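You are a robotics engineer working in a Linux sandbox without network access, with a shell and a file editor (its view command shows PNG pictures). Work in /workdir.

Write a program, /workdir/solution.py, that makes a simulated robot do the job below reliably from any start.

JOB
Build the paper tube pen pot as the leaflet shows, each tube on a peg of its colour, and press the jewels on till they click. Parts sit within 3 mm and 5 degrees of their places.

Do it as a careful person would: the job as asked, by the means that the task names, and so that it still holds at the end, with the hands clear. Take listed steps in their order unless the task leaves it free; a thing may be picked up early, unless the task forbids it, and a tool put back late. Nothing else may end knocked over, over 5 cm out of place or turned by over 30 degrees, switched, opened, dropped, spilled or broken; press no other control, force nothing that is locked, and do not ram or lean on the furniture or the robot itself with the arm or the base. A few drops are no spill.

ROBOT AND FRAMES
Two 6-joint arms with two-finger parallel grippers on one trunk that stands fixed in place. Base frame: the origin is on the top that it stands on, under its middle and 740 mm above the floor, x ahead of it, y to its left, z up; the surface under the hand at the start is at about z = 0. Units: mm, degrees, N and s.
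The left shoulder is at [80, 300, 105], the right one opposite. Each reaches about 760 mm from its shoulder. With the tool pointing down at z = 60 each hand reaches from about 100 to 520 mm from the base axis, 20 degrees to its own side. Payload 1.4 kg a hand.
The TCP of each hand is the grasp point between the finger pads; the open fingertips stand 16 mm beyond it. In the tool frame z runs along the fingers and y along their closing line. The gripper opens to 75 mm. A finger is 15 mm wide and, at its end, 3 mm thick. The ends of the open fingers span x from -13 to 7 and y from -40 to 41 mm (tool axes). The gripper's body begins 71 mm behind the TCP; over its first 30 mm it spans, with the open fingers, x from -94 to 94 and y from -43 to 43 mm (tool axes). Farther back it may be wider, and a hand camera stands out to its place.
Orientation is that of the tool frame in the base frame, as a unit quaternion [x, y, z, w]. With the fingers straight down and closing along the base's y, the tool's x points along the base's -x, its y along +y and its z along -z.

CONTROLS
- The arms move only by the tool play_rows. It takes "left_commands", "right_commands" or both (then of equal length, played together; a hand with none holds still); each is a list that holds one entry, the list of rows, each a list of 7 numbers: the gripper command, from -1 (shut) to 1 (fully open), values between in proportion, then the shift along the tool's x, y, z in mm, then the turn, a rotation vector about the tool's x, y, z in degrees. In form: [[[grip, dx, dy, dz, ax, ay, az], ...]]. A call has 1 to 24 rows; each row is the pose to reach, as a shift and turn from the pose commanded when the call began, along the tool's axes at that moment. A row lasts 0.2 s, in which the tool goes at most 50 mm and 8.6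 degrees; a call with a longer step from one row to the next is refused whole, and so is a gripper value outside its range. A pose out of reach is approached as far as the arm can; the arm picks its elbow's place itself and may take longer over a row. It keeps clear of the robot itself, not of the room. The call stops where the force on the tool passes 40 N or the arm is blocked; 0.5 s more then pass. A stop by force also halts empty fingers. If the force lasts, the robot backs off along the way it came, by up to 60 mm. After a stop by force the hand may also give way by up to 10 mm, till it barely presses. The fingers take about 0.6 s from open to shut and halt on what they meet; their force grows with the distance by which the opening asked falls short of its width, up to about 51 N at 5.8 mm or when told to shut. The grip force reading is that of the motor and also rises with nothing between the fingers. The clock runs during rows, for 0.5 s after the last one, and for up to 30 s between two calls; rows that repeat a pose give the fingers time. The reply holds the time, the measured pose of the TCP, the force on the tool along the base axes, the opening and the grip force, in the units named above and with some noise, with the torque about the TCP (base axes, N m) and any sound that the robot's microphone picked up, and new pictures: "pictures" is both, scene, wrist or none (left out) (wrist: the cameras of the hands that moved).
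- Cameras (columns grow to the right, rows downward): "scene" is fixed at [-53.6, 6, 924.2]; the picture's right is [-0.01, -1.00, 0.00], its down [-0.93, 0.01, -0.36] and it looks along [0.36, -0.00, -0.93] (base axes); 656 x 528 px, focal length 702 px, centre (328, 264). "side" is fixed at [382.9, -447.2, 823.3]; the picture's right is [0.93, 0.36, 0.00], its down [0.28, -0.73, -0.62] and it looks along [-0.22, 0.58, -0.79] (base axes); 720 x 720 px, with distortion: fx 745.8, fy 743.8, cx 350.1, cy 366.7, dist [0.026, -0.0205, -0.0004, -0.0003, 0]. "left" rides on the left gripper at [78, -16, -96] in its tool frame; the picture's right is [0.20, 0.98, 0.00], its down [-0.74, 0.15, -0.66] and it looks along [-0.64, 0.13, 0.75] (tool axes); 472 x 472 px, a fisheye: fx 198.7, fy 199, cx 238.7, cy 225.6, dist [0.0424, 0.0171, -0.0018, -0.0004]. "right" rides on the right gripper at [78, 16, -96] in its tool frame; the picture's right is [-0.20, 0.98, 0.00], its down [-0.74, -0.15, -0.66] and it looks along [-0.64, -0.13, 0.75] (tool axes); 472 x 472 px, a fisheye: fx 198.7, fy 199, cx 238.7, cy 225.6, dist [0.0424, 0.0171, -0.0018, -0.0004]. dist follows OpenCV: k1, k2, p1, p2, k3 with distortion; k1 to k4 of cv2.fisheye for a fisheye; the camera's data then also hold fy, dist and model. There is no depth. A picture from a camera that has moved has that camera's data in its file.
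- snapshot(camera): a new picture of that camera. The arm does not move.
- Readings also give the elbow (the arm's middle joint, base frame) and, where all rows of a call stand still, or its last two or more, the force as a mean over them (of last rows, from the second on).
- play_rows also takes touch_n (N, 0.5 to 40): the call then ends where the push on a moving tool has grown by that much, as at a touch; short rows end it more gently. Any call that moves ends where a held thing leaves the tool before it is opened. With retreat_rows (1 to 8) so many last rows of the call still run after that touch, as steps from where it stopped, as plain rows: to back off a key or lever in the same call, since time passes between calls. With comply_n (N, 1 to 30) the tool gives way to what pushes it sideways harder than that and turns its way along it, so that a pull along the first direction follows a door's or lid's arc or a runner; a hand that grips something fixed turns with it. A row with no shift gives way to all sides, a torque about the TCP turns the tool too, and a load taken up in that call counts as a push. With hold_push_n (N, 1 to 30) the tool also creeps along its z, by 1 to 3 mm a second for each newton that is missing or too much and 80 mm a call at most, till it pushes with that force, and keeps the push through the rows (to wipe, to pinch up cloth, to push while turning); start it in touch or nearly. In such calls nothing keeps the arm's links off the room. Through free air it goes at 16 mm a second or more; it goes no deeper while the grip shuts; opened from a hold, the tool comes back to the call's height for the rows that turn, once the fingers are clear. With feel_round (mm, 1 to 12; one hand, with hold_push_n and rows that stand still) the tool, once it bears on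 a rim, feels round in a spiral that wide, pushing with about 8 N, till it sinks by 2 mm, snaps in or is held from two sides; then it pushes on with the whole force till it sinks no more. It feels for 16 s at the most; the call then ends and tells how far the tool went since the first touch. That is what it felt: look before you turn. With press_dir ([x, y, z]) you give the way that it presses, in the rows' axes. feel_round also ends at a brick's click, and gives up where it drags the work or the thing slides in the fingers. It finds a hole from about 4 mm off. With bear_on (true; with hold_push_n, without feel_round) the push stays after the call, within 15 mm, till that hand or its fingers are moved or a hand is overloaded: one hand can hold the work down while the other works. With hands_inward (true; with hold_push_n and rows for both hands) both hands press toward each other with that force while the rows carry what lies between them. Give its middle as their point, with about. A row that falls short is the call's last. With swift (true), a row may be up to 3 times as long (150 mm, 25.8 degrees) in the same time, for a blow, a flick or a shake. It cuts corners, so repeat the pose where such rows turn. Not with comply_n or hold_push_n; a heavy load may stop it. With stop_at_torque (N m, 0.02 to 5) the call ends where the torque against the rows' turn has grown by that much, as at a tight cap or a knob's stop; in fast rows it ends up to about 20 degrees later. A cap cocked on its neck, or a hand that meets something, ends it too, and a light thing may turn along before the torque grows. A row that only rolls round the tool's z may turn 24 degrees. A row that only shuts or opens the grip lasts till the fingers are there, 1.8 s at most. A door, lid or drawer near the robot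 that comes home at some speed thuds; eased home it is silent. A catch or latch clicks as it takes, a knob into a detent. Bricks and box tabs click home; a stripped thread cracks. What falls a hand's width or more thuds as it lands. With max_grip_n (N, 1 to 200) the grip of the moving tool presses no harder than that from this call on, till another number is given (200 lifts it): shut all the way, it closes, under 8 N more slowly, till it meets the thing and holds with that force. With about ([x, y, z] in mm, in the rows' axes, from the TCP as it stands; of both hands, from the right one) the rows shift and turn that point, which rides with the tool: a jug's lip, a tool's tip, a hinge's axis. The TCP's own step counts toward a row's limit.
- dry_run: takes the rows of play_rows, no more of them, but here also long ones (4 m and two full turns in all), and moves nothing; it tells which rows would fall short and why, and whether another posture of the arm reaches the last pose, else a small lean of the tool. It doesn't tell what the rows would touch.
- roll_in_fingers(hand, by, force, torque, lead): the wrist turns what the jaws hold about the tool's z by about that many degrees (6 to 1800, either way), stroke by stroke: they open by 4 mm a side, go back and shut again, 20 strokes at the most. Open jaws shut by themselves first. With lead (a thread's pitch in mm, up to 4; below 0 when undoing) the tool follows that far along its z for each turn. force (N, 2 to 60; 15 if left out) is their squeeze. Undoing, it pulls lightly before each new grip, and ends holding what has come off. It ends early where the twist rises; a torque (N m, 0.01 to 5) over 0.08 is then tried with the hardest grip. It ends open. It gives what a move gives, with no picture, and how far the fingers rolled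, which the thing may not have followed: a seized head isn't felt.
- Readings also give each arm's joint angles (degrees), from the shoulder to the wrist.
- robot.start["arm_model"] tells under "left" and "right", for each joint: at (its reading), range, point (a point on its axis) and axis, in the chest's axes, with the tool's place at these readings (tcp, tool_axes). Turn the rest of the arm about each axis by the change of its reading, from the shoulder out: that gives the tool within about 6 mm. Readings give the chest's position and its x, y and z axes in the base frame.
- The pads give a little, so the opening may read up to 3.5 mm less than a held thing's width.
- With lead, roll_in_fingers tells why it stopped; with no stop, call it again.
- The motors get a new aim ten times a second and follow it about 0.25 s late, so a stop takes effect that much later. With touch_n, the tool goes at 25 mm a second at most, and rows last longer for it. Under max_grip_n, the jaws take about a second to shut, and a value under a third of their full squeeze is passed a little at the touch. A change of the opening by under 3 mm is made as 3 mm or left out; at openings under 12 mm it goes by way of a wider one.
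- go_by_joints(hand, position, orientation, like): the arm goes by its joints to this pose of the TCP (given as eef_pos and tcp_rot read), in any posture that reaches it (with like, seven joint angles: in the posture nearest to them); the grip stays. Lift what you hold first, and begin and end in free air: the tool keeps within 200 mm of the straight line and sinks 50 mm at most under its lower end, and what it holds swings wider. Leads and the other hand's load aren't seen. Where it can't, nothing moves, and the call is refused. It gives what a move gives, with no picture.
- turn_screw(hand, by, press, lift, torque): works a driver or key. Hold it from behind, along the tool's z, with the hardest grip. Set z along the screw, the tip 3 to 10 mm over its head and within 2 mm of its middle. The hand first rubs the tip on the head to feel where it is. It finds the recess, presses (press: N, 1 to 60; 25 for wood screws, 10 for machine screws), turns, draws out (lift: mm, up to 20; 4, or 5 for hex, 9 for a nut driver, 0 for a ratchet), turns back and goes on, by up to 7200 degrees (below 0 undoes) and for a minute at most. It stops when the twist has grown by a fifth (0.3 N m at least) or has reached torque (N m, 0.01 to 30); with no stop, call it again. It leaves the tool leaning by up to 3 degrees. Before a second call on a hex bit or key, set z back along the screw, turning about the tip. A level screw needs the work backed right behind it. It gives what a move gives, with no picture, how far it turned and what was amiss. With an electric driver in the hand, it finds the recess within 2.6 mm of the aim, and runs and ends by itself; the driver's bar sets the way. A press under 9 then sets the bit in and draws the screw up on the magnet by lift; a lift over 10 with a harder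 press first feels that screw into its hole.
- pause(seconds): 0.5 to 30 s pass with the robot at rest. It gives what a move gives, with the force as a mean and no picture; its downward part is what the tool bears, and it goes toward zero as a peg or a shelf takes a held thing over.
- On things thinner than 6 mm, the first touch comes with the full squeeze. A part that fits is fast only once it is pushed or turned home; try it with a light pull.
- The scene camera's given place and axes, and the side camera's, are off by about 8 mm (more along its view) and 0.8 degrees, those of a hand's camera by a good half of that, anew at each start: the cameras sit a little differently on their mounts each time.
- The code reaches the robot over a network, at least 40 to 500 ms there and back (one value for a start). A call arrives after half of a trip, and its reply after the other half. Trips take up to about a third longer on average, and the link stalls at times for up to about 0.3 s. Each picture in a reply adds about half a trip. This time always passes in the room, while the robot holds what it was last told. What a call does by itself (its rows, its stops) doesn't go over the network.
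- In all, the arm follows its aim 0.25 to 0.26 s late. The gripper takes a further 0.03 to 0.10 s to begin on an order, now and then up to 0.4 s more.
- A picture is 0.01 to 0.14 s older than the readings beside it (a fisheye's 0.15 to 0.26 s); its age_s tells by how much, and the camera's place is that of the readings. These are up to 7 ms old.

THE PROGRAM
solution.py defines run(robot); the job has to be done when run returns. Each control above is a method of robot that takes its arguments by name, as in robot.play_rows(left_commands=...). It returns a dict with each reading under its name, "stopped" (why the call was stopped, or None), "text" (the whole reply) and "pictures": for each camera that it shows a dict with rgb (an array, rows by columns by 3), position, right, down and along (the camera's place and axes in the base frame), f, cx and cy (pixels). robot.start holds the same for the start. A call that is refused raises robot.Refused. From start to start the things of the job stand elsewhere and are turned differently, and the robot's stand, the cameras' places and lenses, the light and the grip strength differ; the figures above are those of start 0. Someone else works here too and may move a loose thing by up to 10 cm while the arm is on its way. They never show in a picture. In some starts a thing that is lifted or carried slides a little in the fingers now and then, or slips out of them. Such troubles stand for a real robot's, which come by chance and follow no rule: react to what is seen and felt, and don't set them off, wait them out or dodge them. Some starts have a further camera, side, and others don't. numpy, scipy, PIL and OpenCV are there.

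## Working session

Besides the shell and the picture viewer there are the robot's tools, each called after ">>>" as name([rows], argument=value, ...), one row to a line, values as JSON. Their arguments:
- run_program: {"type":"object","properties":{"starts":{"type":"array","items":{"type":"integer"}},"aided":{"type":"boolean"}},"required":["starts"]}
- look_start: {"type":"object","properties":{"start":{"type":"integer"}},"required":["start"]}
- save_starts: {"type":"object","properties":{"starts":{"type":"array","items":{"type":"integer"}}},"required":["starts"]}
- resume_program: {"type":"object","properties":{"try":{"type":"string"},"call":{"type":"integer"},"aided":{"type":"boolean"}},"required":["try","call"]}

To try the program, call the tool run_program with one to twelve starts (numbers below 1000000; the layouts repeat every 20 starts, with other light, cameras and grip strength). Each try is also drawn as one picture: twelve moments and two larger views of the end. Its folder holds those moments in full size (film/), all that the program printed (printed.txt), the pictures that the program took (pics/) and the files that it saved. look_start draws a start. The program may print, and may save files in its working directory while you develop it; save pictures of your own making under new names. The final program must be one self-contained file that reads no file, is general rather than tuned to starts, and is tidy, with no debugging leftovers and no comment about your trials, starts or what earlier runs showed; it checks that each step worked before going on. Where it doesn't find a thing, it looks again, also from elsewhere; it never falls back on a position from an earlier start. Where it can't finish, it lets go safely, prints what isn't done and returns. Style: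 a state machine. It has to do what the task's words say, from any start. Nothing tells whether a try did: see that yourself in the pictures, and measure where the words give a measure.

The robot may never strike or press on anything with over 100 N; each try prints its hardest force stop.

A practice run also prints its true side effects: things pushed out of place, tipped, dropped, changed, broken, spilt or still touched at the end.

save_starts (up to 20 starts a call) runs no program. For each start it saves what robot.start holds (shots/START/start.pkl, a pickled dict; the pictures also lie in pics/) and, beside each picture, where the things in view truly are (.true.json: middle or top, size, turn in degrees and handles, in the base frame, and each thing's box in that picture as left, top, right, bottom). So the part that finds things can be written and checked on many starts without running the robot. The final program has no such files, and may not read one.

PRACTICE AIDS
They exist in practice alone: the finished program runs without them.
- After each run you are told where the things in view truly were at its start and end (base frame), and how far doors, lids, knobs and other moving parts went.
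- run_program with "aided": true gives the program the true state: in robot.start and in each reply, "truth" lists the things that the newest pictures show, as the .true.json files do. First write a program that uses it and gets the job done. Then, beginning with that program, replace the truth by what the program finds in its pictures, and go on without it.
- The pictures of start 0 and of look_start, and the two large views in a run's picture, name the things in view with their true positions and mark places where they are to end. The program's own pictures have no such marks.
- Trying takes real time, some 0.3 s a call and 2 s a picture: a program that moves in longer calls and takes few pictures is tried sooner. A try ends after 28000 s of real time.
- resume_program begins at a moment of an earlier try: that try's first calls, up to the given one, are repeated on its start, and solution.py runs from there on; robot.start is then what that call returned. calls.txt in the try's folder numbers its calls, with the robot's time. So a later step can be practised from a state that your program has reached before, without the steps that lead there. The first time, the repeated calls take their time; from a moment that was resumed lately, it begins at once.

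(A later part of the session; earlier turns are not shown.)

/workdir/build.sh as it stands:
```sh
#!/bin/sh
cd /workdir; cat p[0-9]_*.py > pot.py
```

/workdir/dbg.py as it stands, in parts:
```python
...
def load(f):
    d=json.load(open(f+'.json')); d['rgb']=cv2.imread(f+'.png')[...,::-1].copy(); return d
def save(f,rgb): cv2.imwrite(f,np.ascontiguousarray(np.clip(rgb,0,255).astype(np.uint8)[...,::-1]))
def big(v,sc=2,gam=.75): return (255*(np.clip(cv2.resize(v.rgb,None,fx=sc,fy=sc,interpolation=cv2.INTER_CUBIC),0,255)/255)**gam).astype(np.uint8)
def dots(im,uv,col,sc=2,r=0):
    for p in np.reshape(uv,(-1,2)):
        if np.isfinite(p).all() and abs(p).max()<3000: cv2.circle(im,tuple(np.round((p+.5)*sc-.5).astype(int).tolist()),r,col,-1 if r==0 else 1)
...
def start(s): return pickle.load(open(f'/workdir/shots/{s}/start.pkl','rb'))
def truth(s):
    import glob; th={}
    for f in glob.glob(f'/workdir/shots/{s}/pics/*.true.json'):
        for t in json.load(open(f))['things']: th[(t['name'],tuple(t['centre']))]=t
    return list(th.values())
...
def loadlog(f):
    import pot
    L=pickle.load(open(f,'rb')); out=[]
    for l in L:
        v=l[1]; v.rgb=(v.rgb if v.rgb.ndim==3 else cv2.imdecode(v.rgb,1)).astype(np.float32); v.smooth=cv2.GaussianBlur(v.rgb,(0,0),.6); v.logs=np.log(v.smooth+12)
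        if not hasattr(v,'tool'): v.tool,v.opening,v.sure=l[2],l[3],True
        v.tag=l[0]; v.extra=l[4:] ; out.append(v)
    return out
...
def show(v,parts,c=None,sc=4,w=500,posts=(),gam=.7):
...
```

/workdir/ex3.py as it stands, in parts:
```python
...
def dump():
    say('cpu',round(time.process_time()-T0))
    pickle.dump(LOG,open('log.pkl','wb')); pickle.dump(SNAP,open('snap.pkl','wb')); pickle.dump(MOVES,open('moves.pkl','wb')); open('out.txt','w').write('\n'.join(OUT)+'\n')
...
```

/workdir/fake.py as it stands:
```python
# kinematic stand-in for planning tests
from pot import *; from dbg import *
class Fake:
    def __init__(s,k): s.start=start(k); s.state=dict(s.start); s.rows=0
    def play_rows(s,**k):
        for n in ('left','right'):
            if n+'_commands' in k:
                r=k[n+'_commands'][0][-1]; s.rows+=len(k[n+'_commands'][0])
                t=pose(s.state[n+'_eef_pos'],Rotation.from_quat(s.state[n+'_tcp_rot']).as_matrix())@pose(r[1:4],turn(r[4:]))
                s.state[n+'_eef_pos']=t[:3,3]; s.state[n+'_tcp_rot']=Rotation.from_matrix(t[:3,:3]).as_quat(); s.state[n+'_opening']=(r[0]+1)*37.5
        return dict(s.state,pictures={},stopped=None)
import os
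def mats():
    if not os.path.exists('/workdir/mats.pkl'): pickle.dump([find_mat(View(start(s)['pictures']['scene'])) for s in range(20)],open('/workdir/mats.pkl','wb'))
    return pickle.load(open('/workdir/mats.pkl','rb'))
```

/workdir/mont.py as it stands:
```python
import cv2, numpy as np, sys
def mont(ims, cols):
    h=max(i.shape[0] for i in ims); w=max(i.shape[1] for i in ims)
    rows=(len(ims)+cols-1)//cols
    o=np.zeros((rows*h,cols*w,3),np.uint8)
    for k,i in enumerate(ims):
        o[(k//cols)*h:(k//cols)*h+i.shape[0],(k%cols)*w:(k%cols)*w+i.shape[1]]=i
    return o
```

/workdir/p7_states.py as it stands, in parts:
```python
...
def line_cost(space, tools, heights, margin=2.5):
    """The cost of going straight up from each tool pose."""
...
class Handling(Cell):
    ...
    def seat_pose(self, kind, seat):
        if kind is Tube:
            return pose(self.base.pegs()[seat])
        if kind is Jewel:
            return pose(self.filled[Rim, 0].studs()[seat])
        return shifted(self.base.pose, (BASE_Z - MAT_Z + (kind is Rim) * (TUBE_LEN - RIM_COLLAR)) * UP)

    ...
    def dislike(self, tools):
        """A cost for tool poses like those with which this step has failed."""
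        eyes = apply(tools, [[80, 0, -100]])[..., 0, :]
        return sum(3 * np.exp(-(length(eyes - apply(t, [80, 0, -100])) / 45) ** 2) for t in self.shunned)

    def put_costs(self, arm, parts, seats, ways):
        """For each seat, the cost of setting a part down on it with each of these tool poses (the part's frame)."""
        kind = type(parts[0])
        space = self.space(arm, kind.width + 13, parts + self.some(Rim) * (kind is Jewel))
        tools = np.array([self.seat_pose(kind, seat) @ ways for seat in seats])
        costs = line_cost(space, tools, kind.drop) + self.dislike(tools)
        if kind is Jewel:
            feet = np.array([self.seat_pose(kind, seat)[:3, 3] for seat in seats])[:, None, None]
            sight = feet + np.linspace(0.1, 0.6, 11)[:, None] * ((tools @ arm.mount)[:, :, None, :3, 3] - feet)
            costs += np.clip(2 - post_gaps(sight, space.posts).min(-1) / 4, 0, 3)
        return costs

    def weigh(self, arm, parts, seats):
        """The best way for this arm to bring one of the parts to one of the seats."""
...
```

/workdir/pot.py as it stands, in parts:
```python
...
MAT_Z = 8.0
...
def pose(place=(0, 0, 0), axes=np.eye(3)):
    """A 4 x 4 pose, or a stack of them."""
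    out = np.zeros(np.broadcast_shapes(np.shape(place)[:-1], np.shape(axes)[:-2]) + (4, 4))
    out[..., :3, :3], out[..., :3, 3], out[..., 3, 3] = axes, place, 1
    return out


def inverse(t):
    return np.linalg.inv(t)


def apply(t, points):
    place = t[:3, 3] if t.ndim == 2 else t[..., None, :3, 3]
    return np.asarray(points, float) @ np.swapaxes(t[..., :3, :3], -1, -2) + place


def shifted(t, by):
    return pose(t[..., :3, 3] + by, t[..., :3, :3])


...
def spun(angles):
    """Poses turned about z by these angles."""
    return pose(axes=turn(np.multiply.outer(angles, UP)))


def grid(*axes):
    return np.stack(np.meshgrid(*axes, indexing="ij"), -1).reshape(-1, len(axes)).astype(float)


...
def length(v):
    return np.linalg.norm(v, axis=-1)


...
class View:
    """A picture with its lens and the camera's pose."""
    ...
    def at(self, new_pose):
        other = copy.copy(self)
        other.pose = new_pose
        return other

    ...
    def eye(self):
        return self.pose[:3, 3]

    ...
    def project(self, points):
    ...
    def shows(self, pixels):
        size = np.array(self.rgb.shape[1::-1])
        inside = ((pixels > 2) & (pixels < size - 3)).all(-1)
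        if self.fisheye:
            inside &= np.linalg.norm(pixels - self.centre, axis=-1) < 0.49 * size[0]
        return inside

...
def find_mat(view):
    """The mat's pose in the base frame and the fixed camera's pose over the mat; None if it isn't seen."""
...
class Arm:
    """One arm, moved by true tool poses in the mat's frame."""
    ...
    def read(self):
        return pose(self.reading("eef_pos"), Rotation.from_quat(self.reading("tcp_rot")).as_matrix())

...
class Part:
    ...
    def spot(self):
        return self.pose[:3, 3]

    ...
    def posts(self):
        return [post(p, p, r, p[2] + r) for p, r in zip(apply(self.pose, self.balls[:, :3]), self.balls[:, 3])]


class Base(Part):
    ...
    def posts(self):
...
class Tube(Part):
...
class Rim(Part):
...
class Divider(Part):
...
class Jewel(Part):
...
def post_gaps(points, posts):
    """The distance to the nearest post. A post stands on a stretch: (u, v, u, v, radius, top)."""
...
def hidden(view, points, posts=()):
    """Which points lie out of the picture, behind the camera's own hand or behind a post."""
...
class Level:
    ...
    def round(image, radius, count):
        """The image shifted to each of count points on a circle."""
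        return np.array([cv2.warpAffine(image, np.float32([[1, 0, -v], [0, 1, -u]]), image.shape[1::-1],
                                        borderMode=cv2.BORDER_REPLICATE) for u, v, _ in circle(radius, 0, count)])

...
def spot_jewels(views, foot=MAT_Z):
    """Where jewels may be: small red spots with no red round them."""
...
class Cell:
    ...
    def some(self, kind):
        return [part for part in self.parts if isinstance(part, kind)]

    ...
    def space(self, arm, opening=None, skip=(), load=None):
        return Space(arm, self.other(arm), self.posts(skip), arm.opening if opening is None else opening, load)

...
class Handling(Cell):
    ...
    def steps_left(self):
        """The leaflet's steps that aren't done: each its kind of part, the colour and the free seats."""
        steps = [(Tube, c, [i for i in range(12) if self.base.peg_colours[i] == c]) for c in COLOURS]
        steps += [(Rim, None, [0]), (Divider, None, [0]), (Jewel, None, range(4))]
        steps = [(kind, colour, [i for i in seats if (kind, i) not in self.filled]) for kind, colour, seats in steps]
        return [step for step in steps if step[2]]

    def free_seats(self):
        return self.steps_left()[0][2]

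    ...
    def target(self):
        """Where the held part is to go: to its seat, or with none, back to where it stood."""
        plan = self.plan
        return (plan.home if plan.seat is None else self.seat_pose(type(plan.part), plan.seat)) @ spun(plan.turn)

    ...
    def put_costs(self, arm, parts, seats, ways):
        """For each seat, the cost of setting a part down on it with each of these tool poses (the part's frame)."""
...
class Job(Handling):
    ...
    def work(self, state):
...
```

```bash
cd /workdir && cat > t20.py <<'E'
# whole-job planner test with a kinematic stand-in and no perception
import sys,time,os,types,pot
from fake import *
np.set_printoptions(precision=0,suppress=True)
Fake.Refused=type('Refused',(Exception,),{})
def world(s):
    f=f'/workdir/v/world{s}.pkl'
    if os.path.exists(f): return pickle.load(open(f,'rb'))
    T=truth(s); v=View(start(s)['pictures']['scene']); m,e=find_mat(v); v=v.at(e)
    card=[t for t in T if t['name']=='pot divider'][0]
    # shift the mat so that the true divider stands at (120, 0)
    m=shifted(m,(np.array(card['centre'])-apply(m,[120,0,0]))*[1,1,0])
    P=[]
    for t in T:
        c=apply(inverse(m),t['centre']); at=pose([c[0],c[1],MAT_Z]); n=t['name']
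        if 'tube' in n: P.append(Tube(at,n.split()[0]))
        if 'rim' in n: P.append(Rim(at@spun(t['yaw']-np.degrees(np.arctan2(m[1,0],m[0,0])))))
        if 'divider' in n: P.append(Divider(at))
        if 'jewel' in n: P.append(Jewel(at))
    V=[v]
    if 'side' in start(s)['pictures']:
        w=View(start(s)['pictures']['side']); x=find_mat(w)
        if x: V.append(w.at(x[1]))
    for sp,q in spot_jewels(V):
        J=[p for p in P if p.name=='jewel']
        if len(J)<4 and all(length((sp-p.spot)[:2])>20 for p in J): P.append(Jewel(pose([*sp[:2],MAT_Z])))
    pickle.dump((m,P),open(f,'wb')); return m,P
_w={s:world(s) for s in map(int,sys.argv[1:])}
Arm.see=lambda self,view=None: types.SimpleNamespace(tool=self.tool,eye=(self.tool@self.mount)[:3,3])
Arm.picture=lambda self: None
Arm.calibrate=lambda self,v: True
pot.rate=lambda *a: 1.; pot.refit=lambda *a: 1.
pot.Hold=lambda part,view,posts: types.SimpleNamespace(pose=inverse(view.tool)@part.pose)
class FJ(Job):
    def overview(s): return []
    def identify(s,v): s.parts=s.world
    def resight(s,*a): pass
    def holds(s): return s.plan.arm.grip<0
    def watch(s,view,clear=True): s.plan.part.pose=view.tool@s.plan.held
    def follow_rim(s,v): pass
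    def find_placed(s,v): s.plan.part.pose=s.target(); return 1.,True
    def press(s,arm): arm.clicked=True
    def recover(s): s.log.append(f'!!{s.trouble}'); return super().recover()
    def release(s):
        p=s.plan; s.log.append(f'{p.arm.name[0]}{p.part.name[0]}{p.cost:.0f}/{np.degrees(np.arccos(-p.grip[2,2])):.0f}'); return super().release()
    def report(s): s.log.append('DONE' if not s.steps_left() else f'LEFT {s.trouble}')
def fb(v):
    b=Base(pose([0,0,MAT_Z])); b.peg_colours=[dict(p='purple',b='black',g='gold')[c] for c in 'pbggbppbggbp']; return b
pot.find_base=fb
for s,(m,P) in _w.items():
    R=Fake(s); j=FJ(R); j.world=P; j.log=[]; t=time.time(); j.arms=[Arm(R,n,m) for n in('left','right')]
    j.work(j.survey); print(s,len(P),' '.join(j.log),'rows',R.rows,'cpu',round(time.time()-t),flush=True)
E
(timeout 560 python3 t20.py 0 1 2 3 4 5 6 7 8 9 > v/p1.txt 2>&1 &) ; timeout 560 python3 t20.py 10 11 12 13 14 15 16 17 18 19 > v/p2.txt 2>&1; sleep 5; cat v/p1.txt v/p2.txt
```

```text
Traceback (most recent call last):
  File "/workdir/t20.py", line 52, in <module>
    j.work(j.survey); print(s,len(P),' '.join(j.log),'rows',R.rows,'cpu',round(time.time()-t),flush=True)
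    ~~~~~~^^^^^^^^^^
  File "/workdir/pot.py", line 1558, in work
    state = state()
  File "/workdir/pot.py", line 1616, in choose
    plans = [self.weigh(arm, parts, seats) for arm in self.arms]
             ~~~~~~~~~~^^^^^^^^^^^^^^^^^^^
  File "/workdir/pot.py", line 1415, in weigh
    total = takes.min((0, 1)) + self.put_costs(arm, parts, seats, ways).min((0, 1)) + bias
                                ~~~~~~~~~~~~~~^^^^^^^^^^^^^^^^^^^^^^^^^
  File "/workdir/pot.py", line 1404, in put_costs
    sight = feet + np.linspace(0.1, 0.6, 11)[:, None] * ((tools @ arm.mount)[:, :, None, :3, 3] - feet)
                                                         ~~~~~~~~~~~~~~~~~~~~~~~~~~~~~~~~~~~~~~~^~~~~~
ValueError: operands could not be broadcast together with shapes (4,24,1,3,4) (4,1,1,3) 
Traceback (most recent call last):
  File "/workdir/t20.py", line 52, in <module>
    j.work(j.survey); print(s,len(P),' '.join(j.log),'rows',R.rows,'cpu',round(time.time()-t),flush=True)
    ~~~~~~^^^^^^^^^^
  File "/workdir/pot.py", line 1558, in work
    state = state()
  File "/workdir/pot.py", line 1616, in choose
    plans = [self.weigh(arm, parts, seats) for arm in self.arms]
             ~~~~~~~~~~^^^^^^^^^^^^^^^^^^^
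  File "/workdir/pot.py", line 1415, in weigh
    total = takes.min((0, 1)) + self.put_costs(arm, parts, seats, ways).min((0, 1)) + bias
                                ~~~~~~~~~~~~~~^^^^^^^^^^^^^^^^^^^^^^^^^
  File "/workdir/pot.py", line 1404, in put_costs
    sight = feet + np.linspace(0.1, 0.6, 11)[:, None] * ((tools @ arm.mount)[:, :, None, :3, 3] - feet)
                                                         ~~~~~~~~~~~~~~~~~~~~~~~~~~~~~~~~~~~~~~~^~~~~~
ValueError: operands could not be broadcast together with shapes (4,24,1,3,4) (4,1,1,3) 
```

```bash
cd /workdir && python3 - <<'E'
s=open('p7_states.py').read()
old=s[s.index("        tools = np.array([self.seat_pose(kind, seat) @ ways for seat in seats])"):s.index("        return costs\n\n    def weigh")]
new='''        places = np.array([self.seat_pose(kind, seat) for seat in seats]).reshape(-1, *[1] * (ways.ndim - 2), 4, 4)
        tools = places @ ways
        costs = line_cost(space, tools, kind.drop) + self.dislike(tools)
        if kind is Jewel:
            feet, eyes = (t[..., None, :3, 3] for t in (places, tools @ arm.mount))
            sight = feet + np.linspace(0.1, 0.6, 11)[:, None] * (eyes - feet)
            costs += np.clip(2 - post_gaps(sight, space.posts).min(-1) / 4, 0, 3)
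'''
s=s.replace(old,new); open('p7_states.py','w').write(s)
E
./build.sh; (timeout 570 python3 t20.py 0 1 2 3 4 5 6 7 8 9 > v/p1.txt 2>&1 &) ; timeout 570 python3 t20.py 10 11 12 13 14 15 16 17 18 19 > v/p2.txt 2>&1; sleep 3; cat v/p1.txt v/p2.txt
```

```text
0 18 rt0/22 rt1/30 rt2/46 lt4/30 lt0/22 lt0/30 lt2/30 lt2/38 lt0/22 lt1/30 lt2/38 lt2/30 lr1/22 ld2/30 lj3/14 lj3/14 lj4/30 lj5/30 DONE rows 1430 cpu 5
1 18 rt0/22 rt1/30 rt2/46 lt2/30 lt0/22 lt0/30 lt1/30 lt2/38 lt0/22 lt1/30 lt2/30 lt2/38 lr1/22 ld3/30 lj3/22 lj4/30 rj3/14 rj4/22 DONE rows 1427 cpu 6
2 18 rt0/22 rt1/30 rt2/46 lt2/30 lt0/22 lt1/30 lt2/30 lt2/38 lt0/22 lt1/30 lt2/30 lt2/38 lr1/22 ld2/30 lj3/14 lj3/14 lj4/22 lj5/30 DONE rows 1401 cpu 6
3 18 lt0/22 lt0/22 lt1/22 lt1/22 lt0/22 lt0/22 lt1/30 lt2/30 lt0/22 lt1/30 lt2/22 lt3/30 lr1/22 rd4/54 rj3/22 rj5/38 lj2/14 lj5/30 DONE rows 1563 cpu 11
4 18 rt0/22 rt0/22 rt1/30 rt3/38 rt0/22 rt1/30 rt2/22 lt2/38 lt1/30 lt1/30 lt3/22 lt3/46 lr1/22 ld2/30 lj3/14 lj4/22 lj5/30 rj3/14 DONE rows 1431 cpu 6
5 18 rt0/22 rt1/30 rt2/46 lt3/30 lt0/22 lt1/30 lt2/30 lt2/38 lt0/22 lt1/30 lt2/38 lt2/30 lr1/22 ld2/30 lj3/14 lj3/14 lj4/22 !!no arm can bring a jewel to its place !!no arm can bring a jewel to its place !!no arm can bring a jewel to its place !!no arm can bring a jewel to its place !!no arm can bring a jewel to its place !!no arm can bring a jewel to its place !!no arm can bring a jewel to its place !!no arm can bring a jewel to its place !!no arm can bring a jewel to its place LEFT no arm can bring a jewel to its place rows 2428 cpu 13
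6 18 rt0/22 rt1/30 rt1/38 rt2/46 rt0/22 rt1/30 rt2/30 rt3/46 rt1/22 rt1/38 rt2/30 rt3/46 lr1/22 ld3/38 lj3/14 lj4/22 rj3/14 rj4/22 DONE rows 1436 cpu 6
7 18 rt0/22 rt1/30 rt2/38 lt1/22 lt0/22 lt1/38 lt2/30 rt3/38 rt2/30 rt2/38 rt3/46 rt3/30 rr2/30 rd1/30 rj2/14 rj2/14 rj2/14 rj3/14 DONE rows 1559 cpu 7
8 18 lt0/22 lt0/22 lt1/22 lt3/22 lt0/22 lt0/22 lt2/30 lt4/30 lt0/22 lt0/22 lt1/30 lt5/22 lr1/22 rd4/46 rj3/22 rj4/22 rj5/30 lj3/14 DONE rows 1491 cpu 6
9 18 lt0/22 lt1/30 lt2/30 lt2/30 lt0/22 lt1/30 lt2/38 lt3/46 lt1/22 lt1/38 lt2/30 lt3/46 lr1/22 ld3/30 lj3/14 lj3/14 lj4/22 rj4/22 DONE rows 1408 cpu 6
10 18 lt0/22 lt0/22 lt1/22 lt1/22 lt0/22 lt0/30 lt1/30 lt2/38 lt0/22 lt1/22 lt2/30 lt3/38 lr1/22 ld4/46 lj3/22 lj4/30 lj5/30 !!no arm can bring a jewel to its place !!no arm can bring a jewel to its place !!no arm can bring a jewel to its place !!no arm can bring a jewel to its place !!no arm can bring a jewel to its place !!no arm can bring a jewel to its place !!no arm can bring a jewel to its place !!no arm can bring a jewel to its place !!no arm can bring a jewel to its place LEFT no arm can bring a jewel to its place rows 2331 cpu 11
11 18 rt0/22 rt1/30 rt1/38 rt2/46 rt0/22 rt1/30 rt2/30 rt3/38 rt1/22 rt1/38 rt2/30 rt3/46 lr1/22 ld3/30 lj3/14 lj4/30 lj6/38 !!no arm can bring a jewel to its place !!no arm can bring a jewel to its place !!no arm can bring a jewel to its place !!no arm can bring a jewel to its place !!no arm can bring a jewel to its place !!no arm can bring a jewel to its place !!no arm can bring a jewel to its place !!no arm can bring a jewel to its place !!no arm can bring a jewel to its place LEFT no arm can bring a jewel to its place rows 2467 cpu 13
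12 18 rt0/22 rt1/30 rt1/38 rt2/46 rt0/22 rt1/30 rt2/30 rt3/38 rt1/22 rt1/38 rt2/30 rt3/46 lr1/22 ld3/38 lj4/30 lj4/30 rj3/14 !!no arm can bring a jewel to its place !!no arm can bring a jewel to its place !!no arm can bring a jewel to its place !!no arm can bring a jewel to its place !!no arm can bring a jewel to its place !!no arm can bring a jewel to its place !!no arm can bring a jewel to its place !!no arm can bring a jewel to its place !!no arm can bring a jewel to its place LEFT no arm can bring a jewel to its place rows 2440 cpu 13
13 18 lt0/22 lt0/22 lt1/22 lt1/22 lt0/22 lt0/22 lt1/30 lt2/30 lt0/22 lt0/22 lt2/30 lt3/30 lr1/22 rd4/54 rj4/30 lj2/14 lj3/14 !!no arm can bring a jewel to its place !!no arm can bring a jewel to its place !!no arm can bring a jewel to its place !!no arm can bring a jewel to its place !!no arm can bring a jewel to its place !!no arm can bring a jewel to its place !!no arm can bring a jewel to its place !!no arm can bring a jewel to its place !!no arm can bring a jewel to its place LEFT no arm can bring a jewel to its place rows 2399 cpu 16
14 18 rt0/22 rt1/30 rt2/46 lt4/30 lt0/22 lt0/30 lt2/30 lt2/30 lt0/22 lt1/30 lt2/38 lt2/30 lr1/22 ld2/30 lj3/22 lj4/22 lj5/30 !!no arm can bring a jewel to its place !!no arm can bring a jewel to its place !!no arm can bring a jewel to its place !!no arm can bring a jewel to its place !!no arm can bring a jewel to its place !!no arm can bring a jewel to its place !!no arm can bring a jewel to its place !!no arm can bring a jewel to its place !!no arm can bring a jewel to its place LEFT no arm can bring a jewel to its place rows 2430 cpu 13
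15 17 lt0/22 lt0/22 lt1/22 lt1/22 lt0/22 lt0/22 lt1/30 lt2/30 lt0/22 lt1/30 lt2/22 lt3/30 lr1/22 rd4/54 rj3/22 rj5/38 lj3/22 !!no jewel for this step is seen !!no jewel for this step is seen !!no jewel for this step is seen !!no jewel for this step is seen !!no jewel for this step is seen !!no jewel for this step is seen !!no jewel for this step is seen !!no jewel for this step is seen !!no jewel for this step is seen LEFT no jewel for this step is seen rows 2362 cpu 12
16 18 rt0/22 rt1/30 lt1/22 lt3/22 lt0/22 lt0/22 lt2/30 lt3/38 lt0/22 lt0/22 lt1/30 lt4/22 lr1/22 ld4/30 lj2/14 lj3/22 lj4/6 lj5/38 DONE rows 1414 cpu 6
17 18 lt0/22 lt0/22 lt1/22 lt3/22 lt0/22 lt0/22 lt2/30 lt3/38 lt0/22 lt1/22 lt1/30 lt4/30 lr1/22 ld3/30 lj2/14 lj3/22 lj4/30 lj5/30 DONE rows 1417 cpu 6
18 18 lt0/22 lt0/22 lt1/22 lt1/22 lt0/22 lt0/22 lt1/30 lt2/30 lt0/22 lt0/22 lt2/30 lt3/30 lr1/22 rd4/54 rj3/22 rj5/30 rj5/38 lj3/14 DONE rows 1497 cpu 9
19 18 lt0/22 lt0/22 lt1/22 lt1/22 lt0/22 lt0/30 lt1/30 lt2/38 lt0/22 lt1/30 lt2/22 lt3/38 lr1/22 ld4/46 lj2/14 lj3/22 lj4/22 lj5/30 DONE rows 1475 cpu 6
```

```bash
cd /workdir && cat >> t20.py <<'E'
    if j.steps_left() and os.environ.get('DBG'):
        parts=[p for p in j.some(Jewel) if not p.placed]; seats=j.free_seats(); kind=Jewel; ways=spun(kind.turns)[:,None]@kind.grips
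        print('  all',[p.spot[:2] for p in j.some(Jewel)] if 0 else '', 'left',[p.spot for p in parts],seats)
        for arm in j.arms:
            if not parts: continue
            takes=np.array([line_cost(j.space(arm,kind.opening,[p]),p.pose@ways,kind.lift) for p in parts])
            print('  ',arm.name,'foot',arm.foot[:2],'take',takes.min((0,1)).round(1).tolist(),'put',[j.put_costs(arm,parts,[s],ways).min((0,1)).round(1).tolist() for s in range(4)])
E
DBG=1 python3 t20.py 5 10 11 12 13 14 | sed 's/!!no arm can bring a jewel to its place //g' | cut -c1-400
```

```text
5 18 rt0/22 rt1/30 rt2/46 lt3/30 lt0/22 lt1/30 lt2/30 lt2/38 lt0/22 lt1/30 lt2/38 lt2/30 lr1/22 ld2/30 lj3/14 lj3/14 lj4/22 LEFT no arm can bring a jewel to its place rows 2428 cpu 12
  all  left [array([82., 28.,  8.])] [1]
   left foot [-178.  254.] take [inf, inf, inf, inf, inf] put [[3.0, 2.7, 2.9, 2.8, 3.9], [0.7, 1.1, 1.1, 1.1, 1.0], [3.1, 2.7, 2.5, 2.4, 3.5], [3.1, 2.8, 2.5, 2.5, 3.5]]
   right foot [-180. -346.] take [inf, inf, inf, inf, inf] put [[3.0, 2.8, 2.5, 2.4, inf], [1.9, 1.2, 1.0, 1.5, inf], [3.0, 2.8, 2.5, 2.5, inf], [3.1, 2.8, 2.5, 2.4, inf]]
10 18 lt0/22 lt0/22 lt1/22 lt1/22 lt0/22 lt0/30 lt1/30 lt2/38 lt0/22 lt1/22 lt2/30 lt3/38 lr1/22 ld4/46 lj3/22 lj4/30 lj5/30 LEFT no arm can bring a jewel to its place rows 2331 cpu 11
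  all  left [array([151.,   5.,   8.])] [1]
   left foot [-231.  199.] take [inf, inf, inf, inf, inf] put [[3.0, 2.7, 2.7, 2.9, 3.8], [0.6, 1.2, 1.2, 1.2, 0.9], [3.2, 2.8, 2.5, 2.3, 3.7], [3.1, 2.8, 2.5, 2.4, 3.5]]
   right foot [-225. -401.] take [inf, inf, inf, inf, inf] put [[inf, 2.7, 2.5, 2.4, inf], [inf, inf, 1.6, 2.4, inf], [inf, 2.8, 2.5, 2.5, inf], [3.4, 2.7, 2.5, 2.3, inf]]
11 18 rt0/22 rt1/30 rt1/38 rt2/46 rt0/22 rt1/30 rt2/30 rt3/38 rt1/22 rt1/38 rt2/30 rt3/46 lr1/22 ld3/30 lj3/14 lj4/30 lj6/38 LEFT no arm can bring a jewel to its place rows 2467 cpu 13
  all  left [array([ 88., -37.,   8.])] [3]
   left foot [-228.  303.] take [inf, inf, inf, inf, inf] put [[3.1, 2.8, 2.6, 2.5, inf], [3.1, 2.7, 2.5, 2.4, 4.1], [3.1, 2.8, 2.5, 2.4, inf], [1.4, 1.3, 1.1, 1.7, inf]]
   right foot [-229. -297.] take [inf, inf, inf, inf, inf] put [[3.0, 2.8, 2.9, 2.8, inf], [3.1, 2.9, 2.6, 2.5, inf], [3.1, 2.8, 2.6, 2.4, 4.0], [0.8, 1.1, 1.1, 1.1, inf]]
12 18 rt0/22 rt1/30 rt1/38 rt2/46 rt0/22 rt1/30 rt2/30 rt3/38 rt1/22 rt1/38 rt2/30 rt3/46 lr1/22 ld3/38 lj4/30 lj4/30 rj3/14 LEFT no arm can bring a jewel to its place rows 2440 cpu 13
  all  left [array([ 84., -22.,   8.])] [0]
   left foot [-228.  304.] take [inf, inf, inf, inf, inf] put [[0.7, 1.1, 1.1, 1.1, inf], [3.1, 2.7, 2.5, 2.4, 4.1], [3.1, 2.8, 2.5, 2.5, inf], [3.0, 2.7, 2.9, 2.8, inf]]
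   right foot [-230. -296.] take [inf, inf, inf, inf, inf] put [[1.2, 1.0, 1.1, 1.7, inf], [3.1, 2.8, 2.5, 2.4, inf], [3.1, 2.7, 2.5, 2.4, 4.0], [3.1, 2.8, 2.6, 2.5, inf]]
13 18 lt0/22 lt0/22 lt1/22 lt1/22 lt0/22 lt0/22 lt1/30 lt2/30 lt0/22 lt0/22 lt2/30 lt3/30 lr1/22 rd4/54 rj4/30 lj2/14 lj3/14 LEFT no arm can bring a jewel to its place rows 2399 cpu 16
  all  left [array([86.,  3.,  8.])] [3]
   left foot [-229.  152.] take [inf, inf, inf, inf, inf] put [[3.1, 2.8, 2.5, 2.4, 3.5], [3.0, 2.7, 2.7, 2.8, 3.4], [3.0, 2.7, 2.9, 2.7, 3.3], [0.6, 0.1, 0.0, 0.0, 1.4]]
   right foot [-227. -448.] take [inf, inf, inf, inf, inf] put [[inf, 2.7, 2.5, 2.3, inf], [inf, inf, 2.5, 2.4, inf], [inf, inf, inf, 3.5, inf], [inf, inf, 1.3, 0.3, inf]]
14 18 rt0/22 rt1/30 rt2/46 lt4/30 lt0/22 lt0/30 lt2/30 lt2/30 lt0/22 lt1/30 lt2/38 lt2/30 lr1/22 ld2/30 lj3/22 lj4/22 lj5/30 LEFT no arm can bring a jewel to its place rows 2430 cpu 13
  all  left [array([150., -15.,   8.])] [2]
   left foot [-181.  250.] take [inf, inf, inf, inf, inf] put [[3.1, 2.7, 2.5, 2.4, 3.5], [3.0, 2.8, 2.5, 2.5, 3.5], [0.7, 0.8, 1.2, 1.7, 1.8], [3.1, 2.8, 2.6, 2.5, 3.4]]
   right foot [-176. -350.] take [inf, inf, inf, inf, inf] put [[3.0, 2.8, 2.5, 2.6, inf], [3.0, 2.8, 2.5, 2.3, inf], [1.0, 1.0, 1.0, 0.8, inf], [3.7, 2.7, 2.7, 2.6, inf]]
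```

```bash
cd /workdir && cat > t21.py <<'E'
from dbg import *
from pot import *
ims=[]
for run,c in (('015_start53',[90,3,15]),('015_start45',[90,20,15])):
    L=loadlog(f'runs/{run}/log.pkl')
    sc=[]
    for i,v in enumerate(L):
        if v.tool is None: continue
        if v.shows(v.project(np.array(c,float))) and not hidden(v,np.array([c],float),[p for q in [v.extra[0][0]]+v.extra[0][1] if q is not None and q.name!='jewel' for p in q.posts()])[0]: sc.append((length(v.eye-c),i))
    sc.sort(); got=[]
    for d,i in sc:
        if all(length(L[i].eye-L[k].eye)>70 for k in got): got.append(i)
    for i in got[:3]:
        v=L[i]; v.tag=f'{run[-2:]} {i} {v.eye.round()}'; ims.append(show(v,[],np.array(c,float),4,520))
save('v/a.png',np.vstack([np.hstack(ims[:3]),np.hstack(ims[3:])]))
m=start(0)['arm_model']['left']; print(m['range'])
E
python3 t21.py
```

```text
[[-148.0, 173.0], [-88.0, 118.0], [0.0, 0.0], [2.0, 175.0], [-88.0, 88.0], [2.0, 178.0], [-118.0, 118.0]]
```

View /workdir/v/a.png

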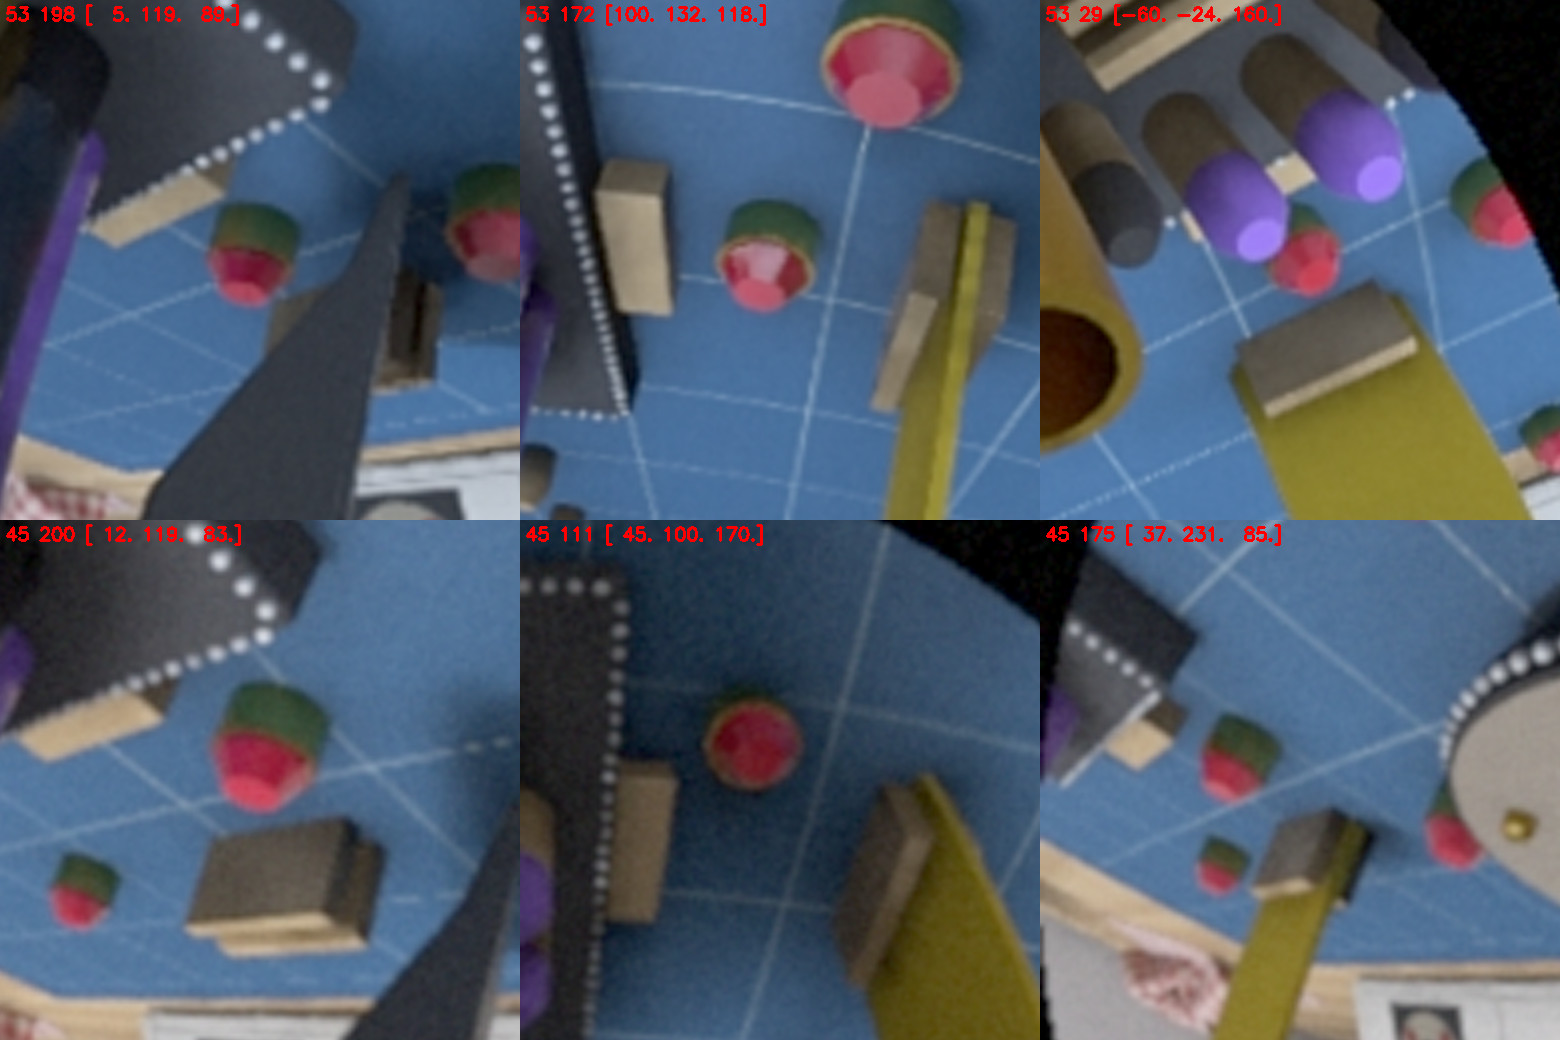

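```bash
cd /workdir && cat > t22.py <<'E'
from dbg import *
from pot import *
def box(im,v,u0,u1,v0,v1,z0,z1,sc,col):
    c=grid([u0,u1],[v0,v1],[z0,z1])
    for a in c:
        for b in c:
            if (a!=b).sum()==1: dots(im,v.project(a+np.linspace(0,1,25)[:,None]*(b-a)),col,sc,0)
ims=[]
for run,idx in (('015_start53',(198,172,29)),('015_start45',(200,111,175))):
    L=loadlog(f'runs/{run}/log.pkl')
    for i in idx:
        v=L[i]; sc=4; w=520; im=big(v,sc,.7)
        box(im,v,60.5,68.5,-15,15,8,18,sc,(0,255,0))
        box(im,v,113,118,-15,15,8,33,sc,(255,0,0)); box(im,v,122,127,-15,15,8,33,sc,(255,0,0))
        p=(v.project(np.array([92,5,15.]))*sc).astype(int); x0=np.clip(p[0]-w//2,0,im.shape[1]-w); y0=np.clip(p[1]-w//2,0,im.shape[0]-w)
        ims.append(im[y0:y0+w,x0:x0+w])
save('v/a.png',np.vstack([np.hstack(ims[:3]),np.hstack(ims[3:])]))
E
python3 t22.py
```

```text
(no output)
```

View /workdir/v/a.png

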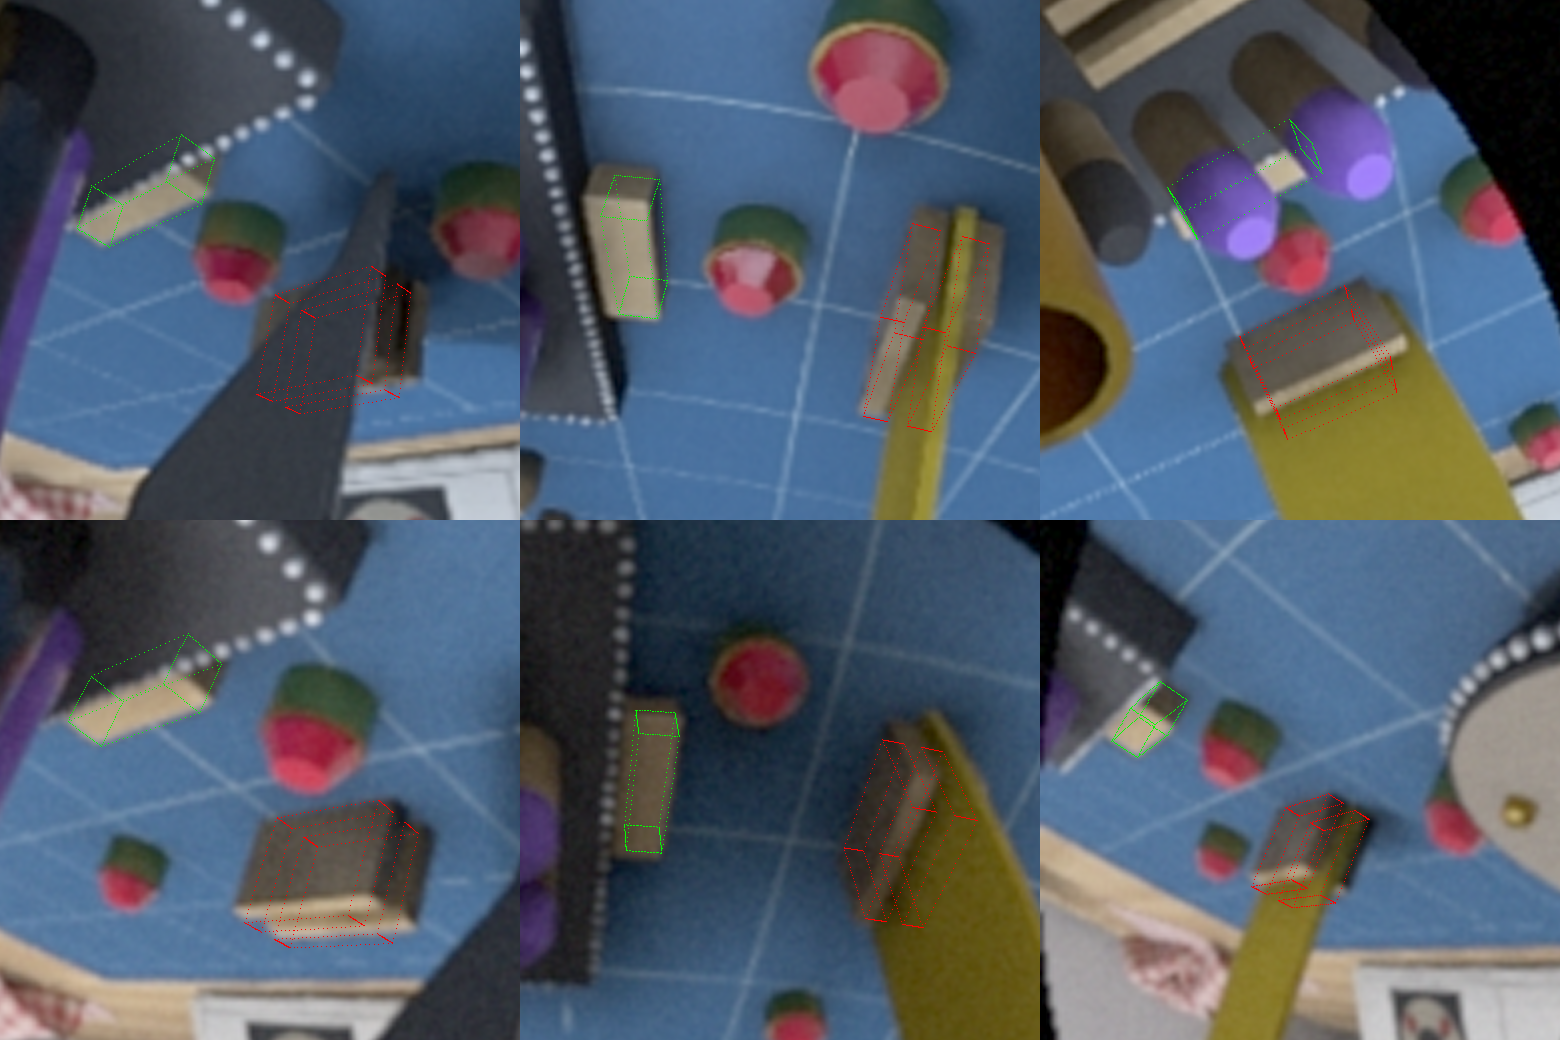

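```bash
cd /workdir && sed -i 's/box(im,v,60.5,68.5,-15,15,8,18/box(im,v,58.5,68.5,-17,17,8,19/; s/box(im,v,113,118,-15,15,8,33,sc,(255,0,0)); box(im,v,122,127,-15,15,8,33/box(im,v,112,118,-20,20,8,30,sc,(255,0,0)); box(im,v,122,128,-20,20,8,30/' t22.py && python3 t22.py
```

```text
(no output)
```

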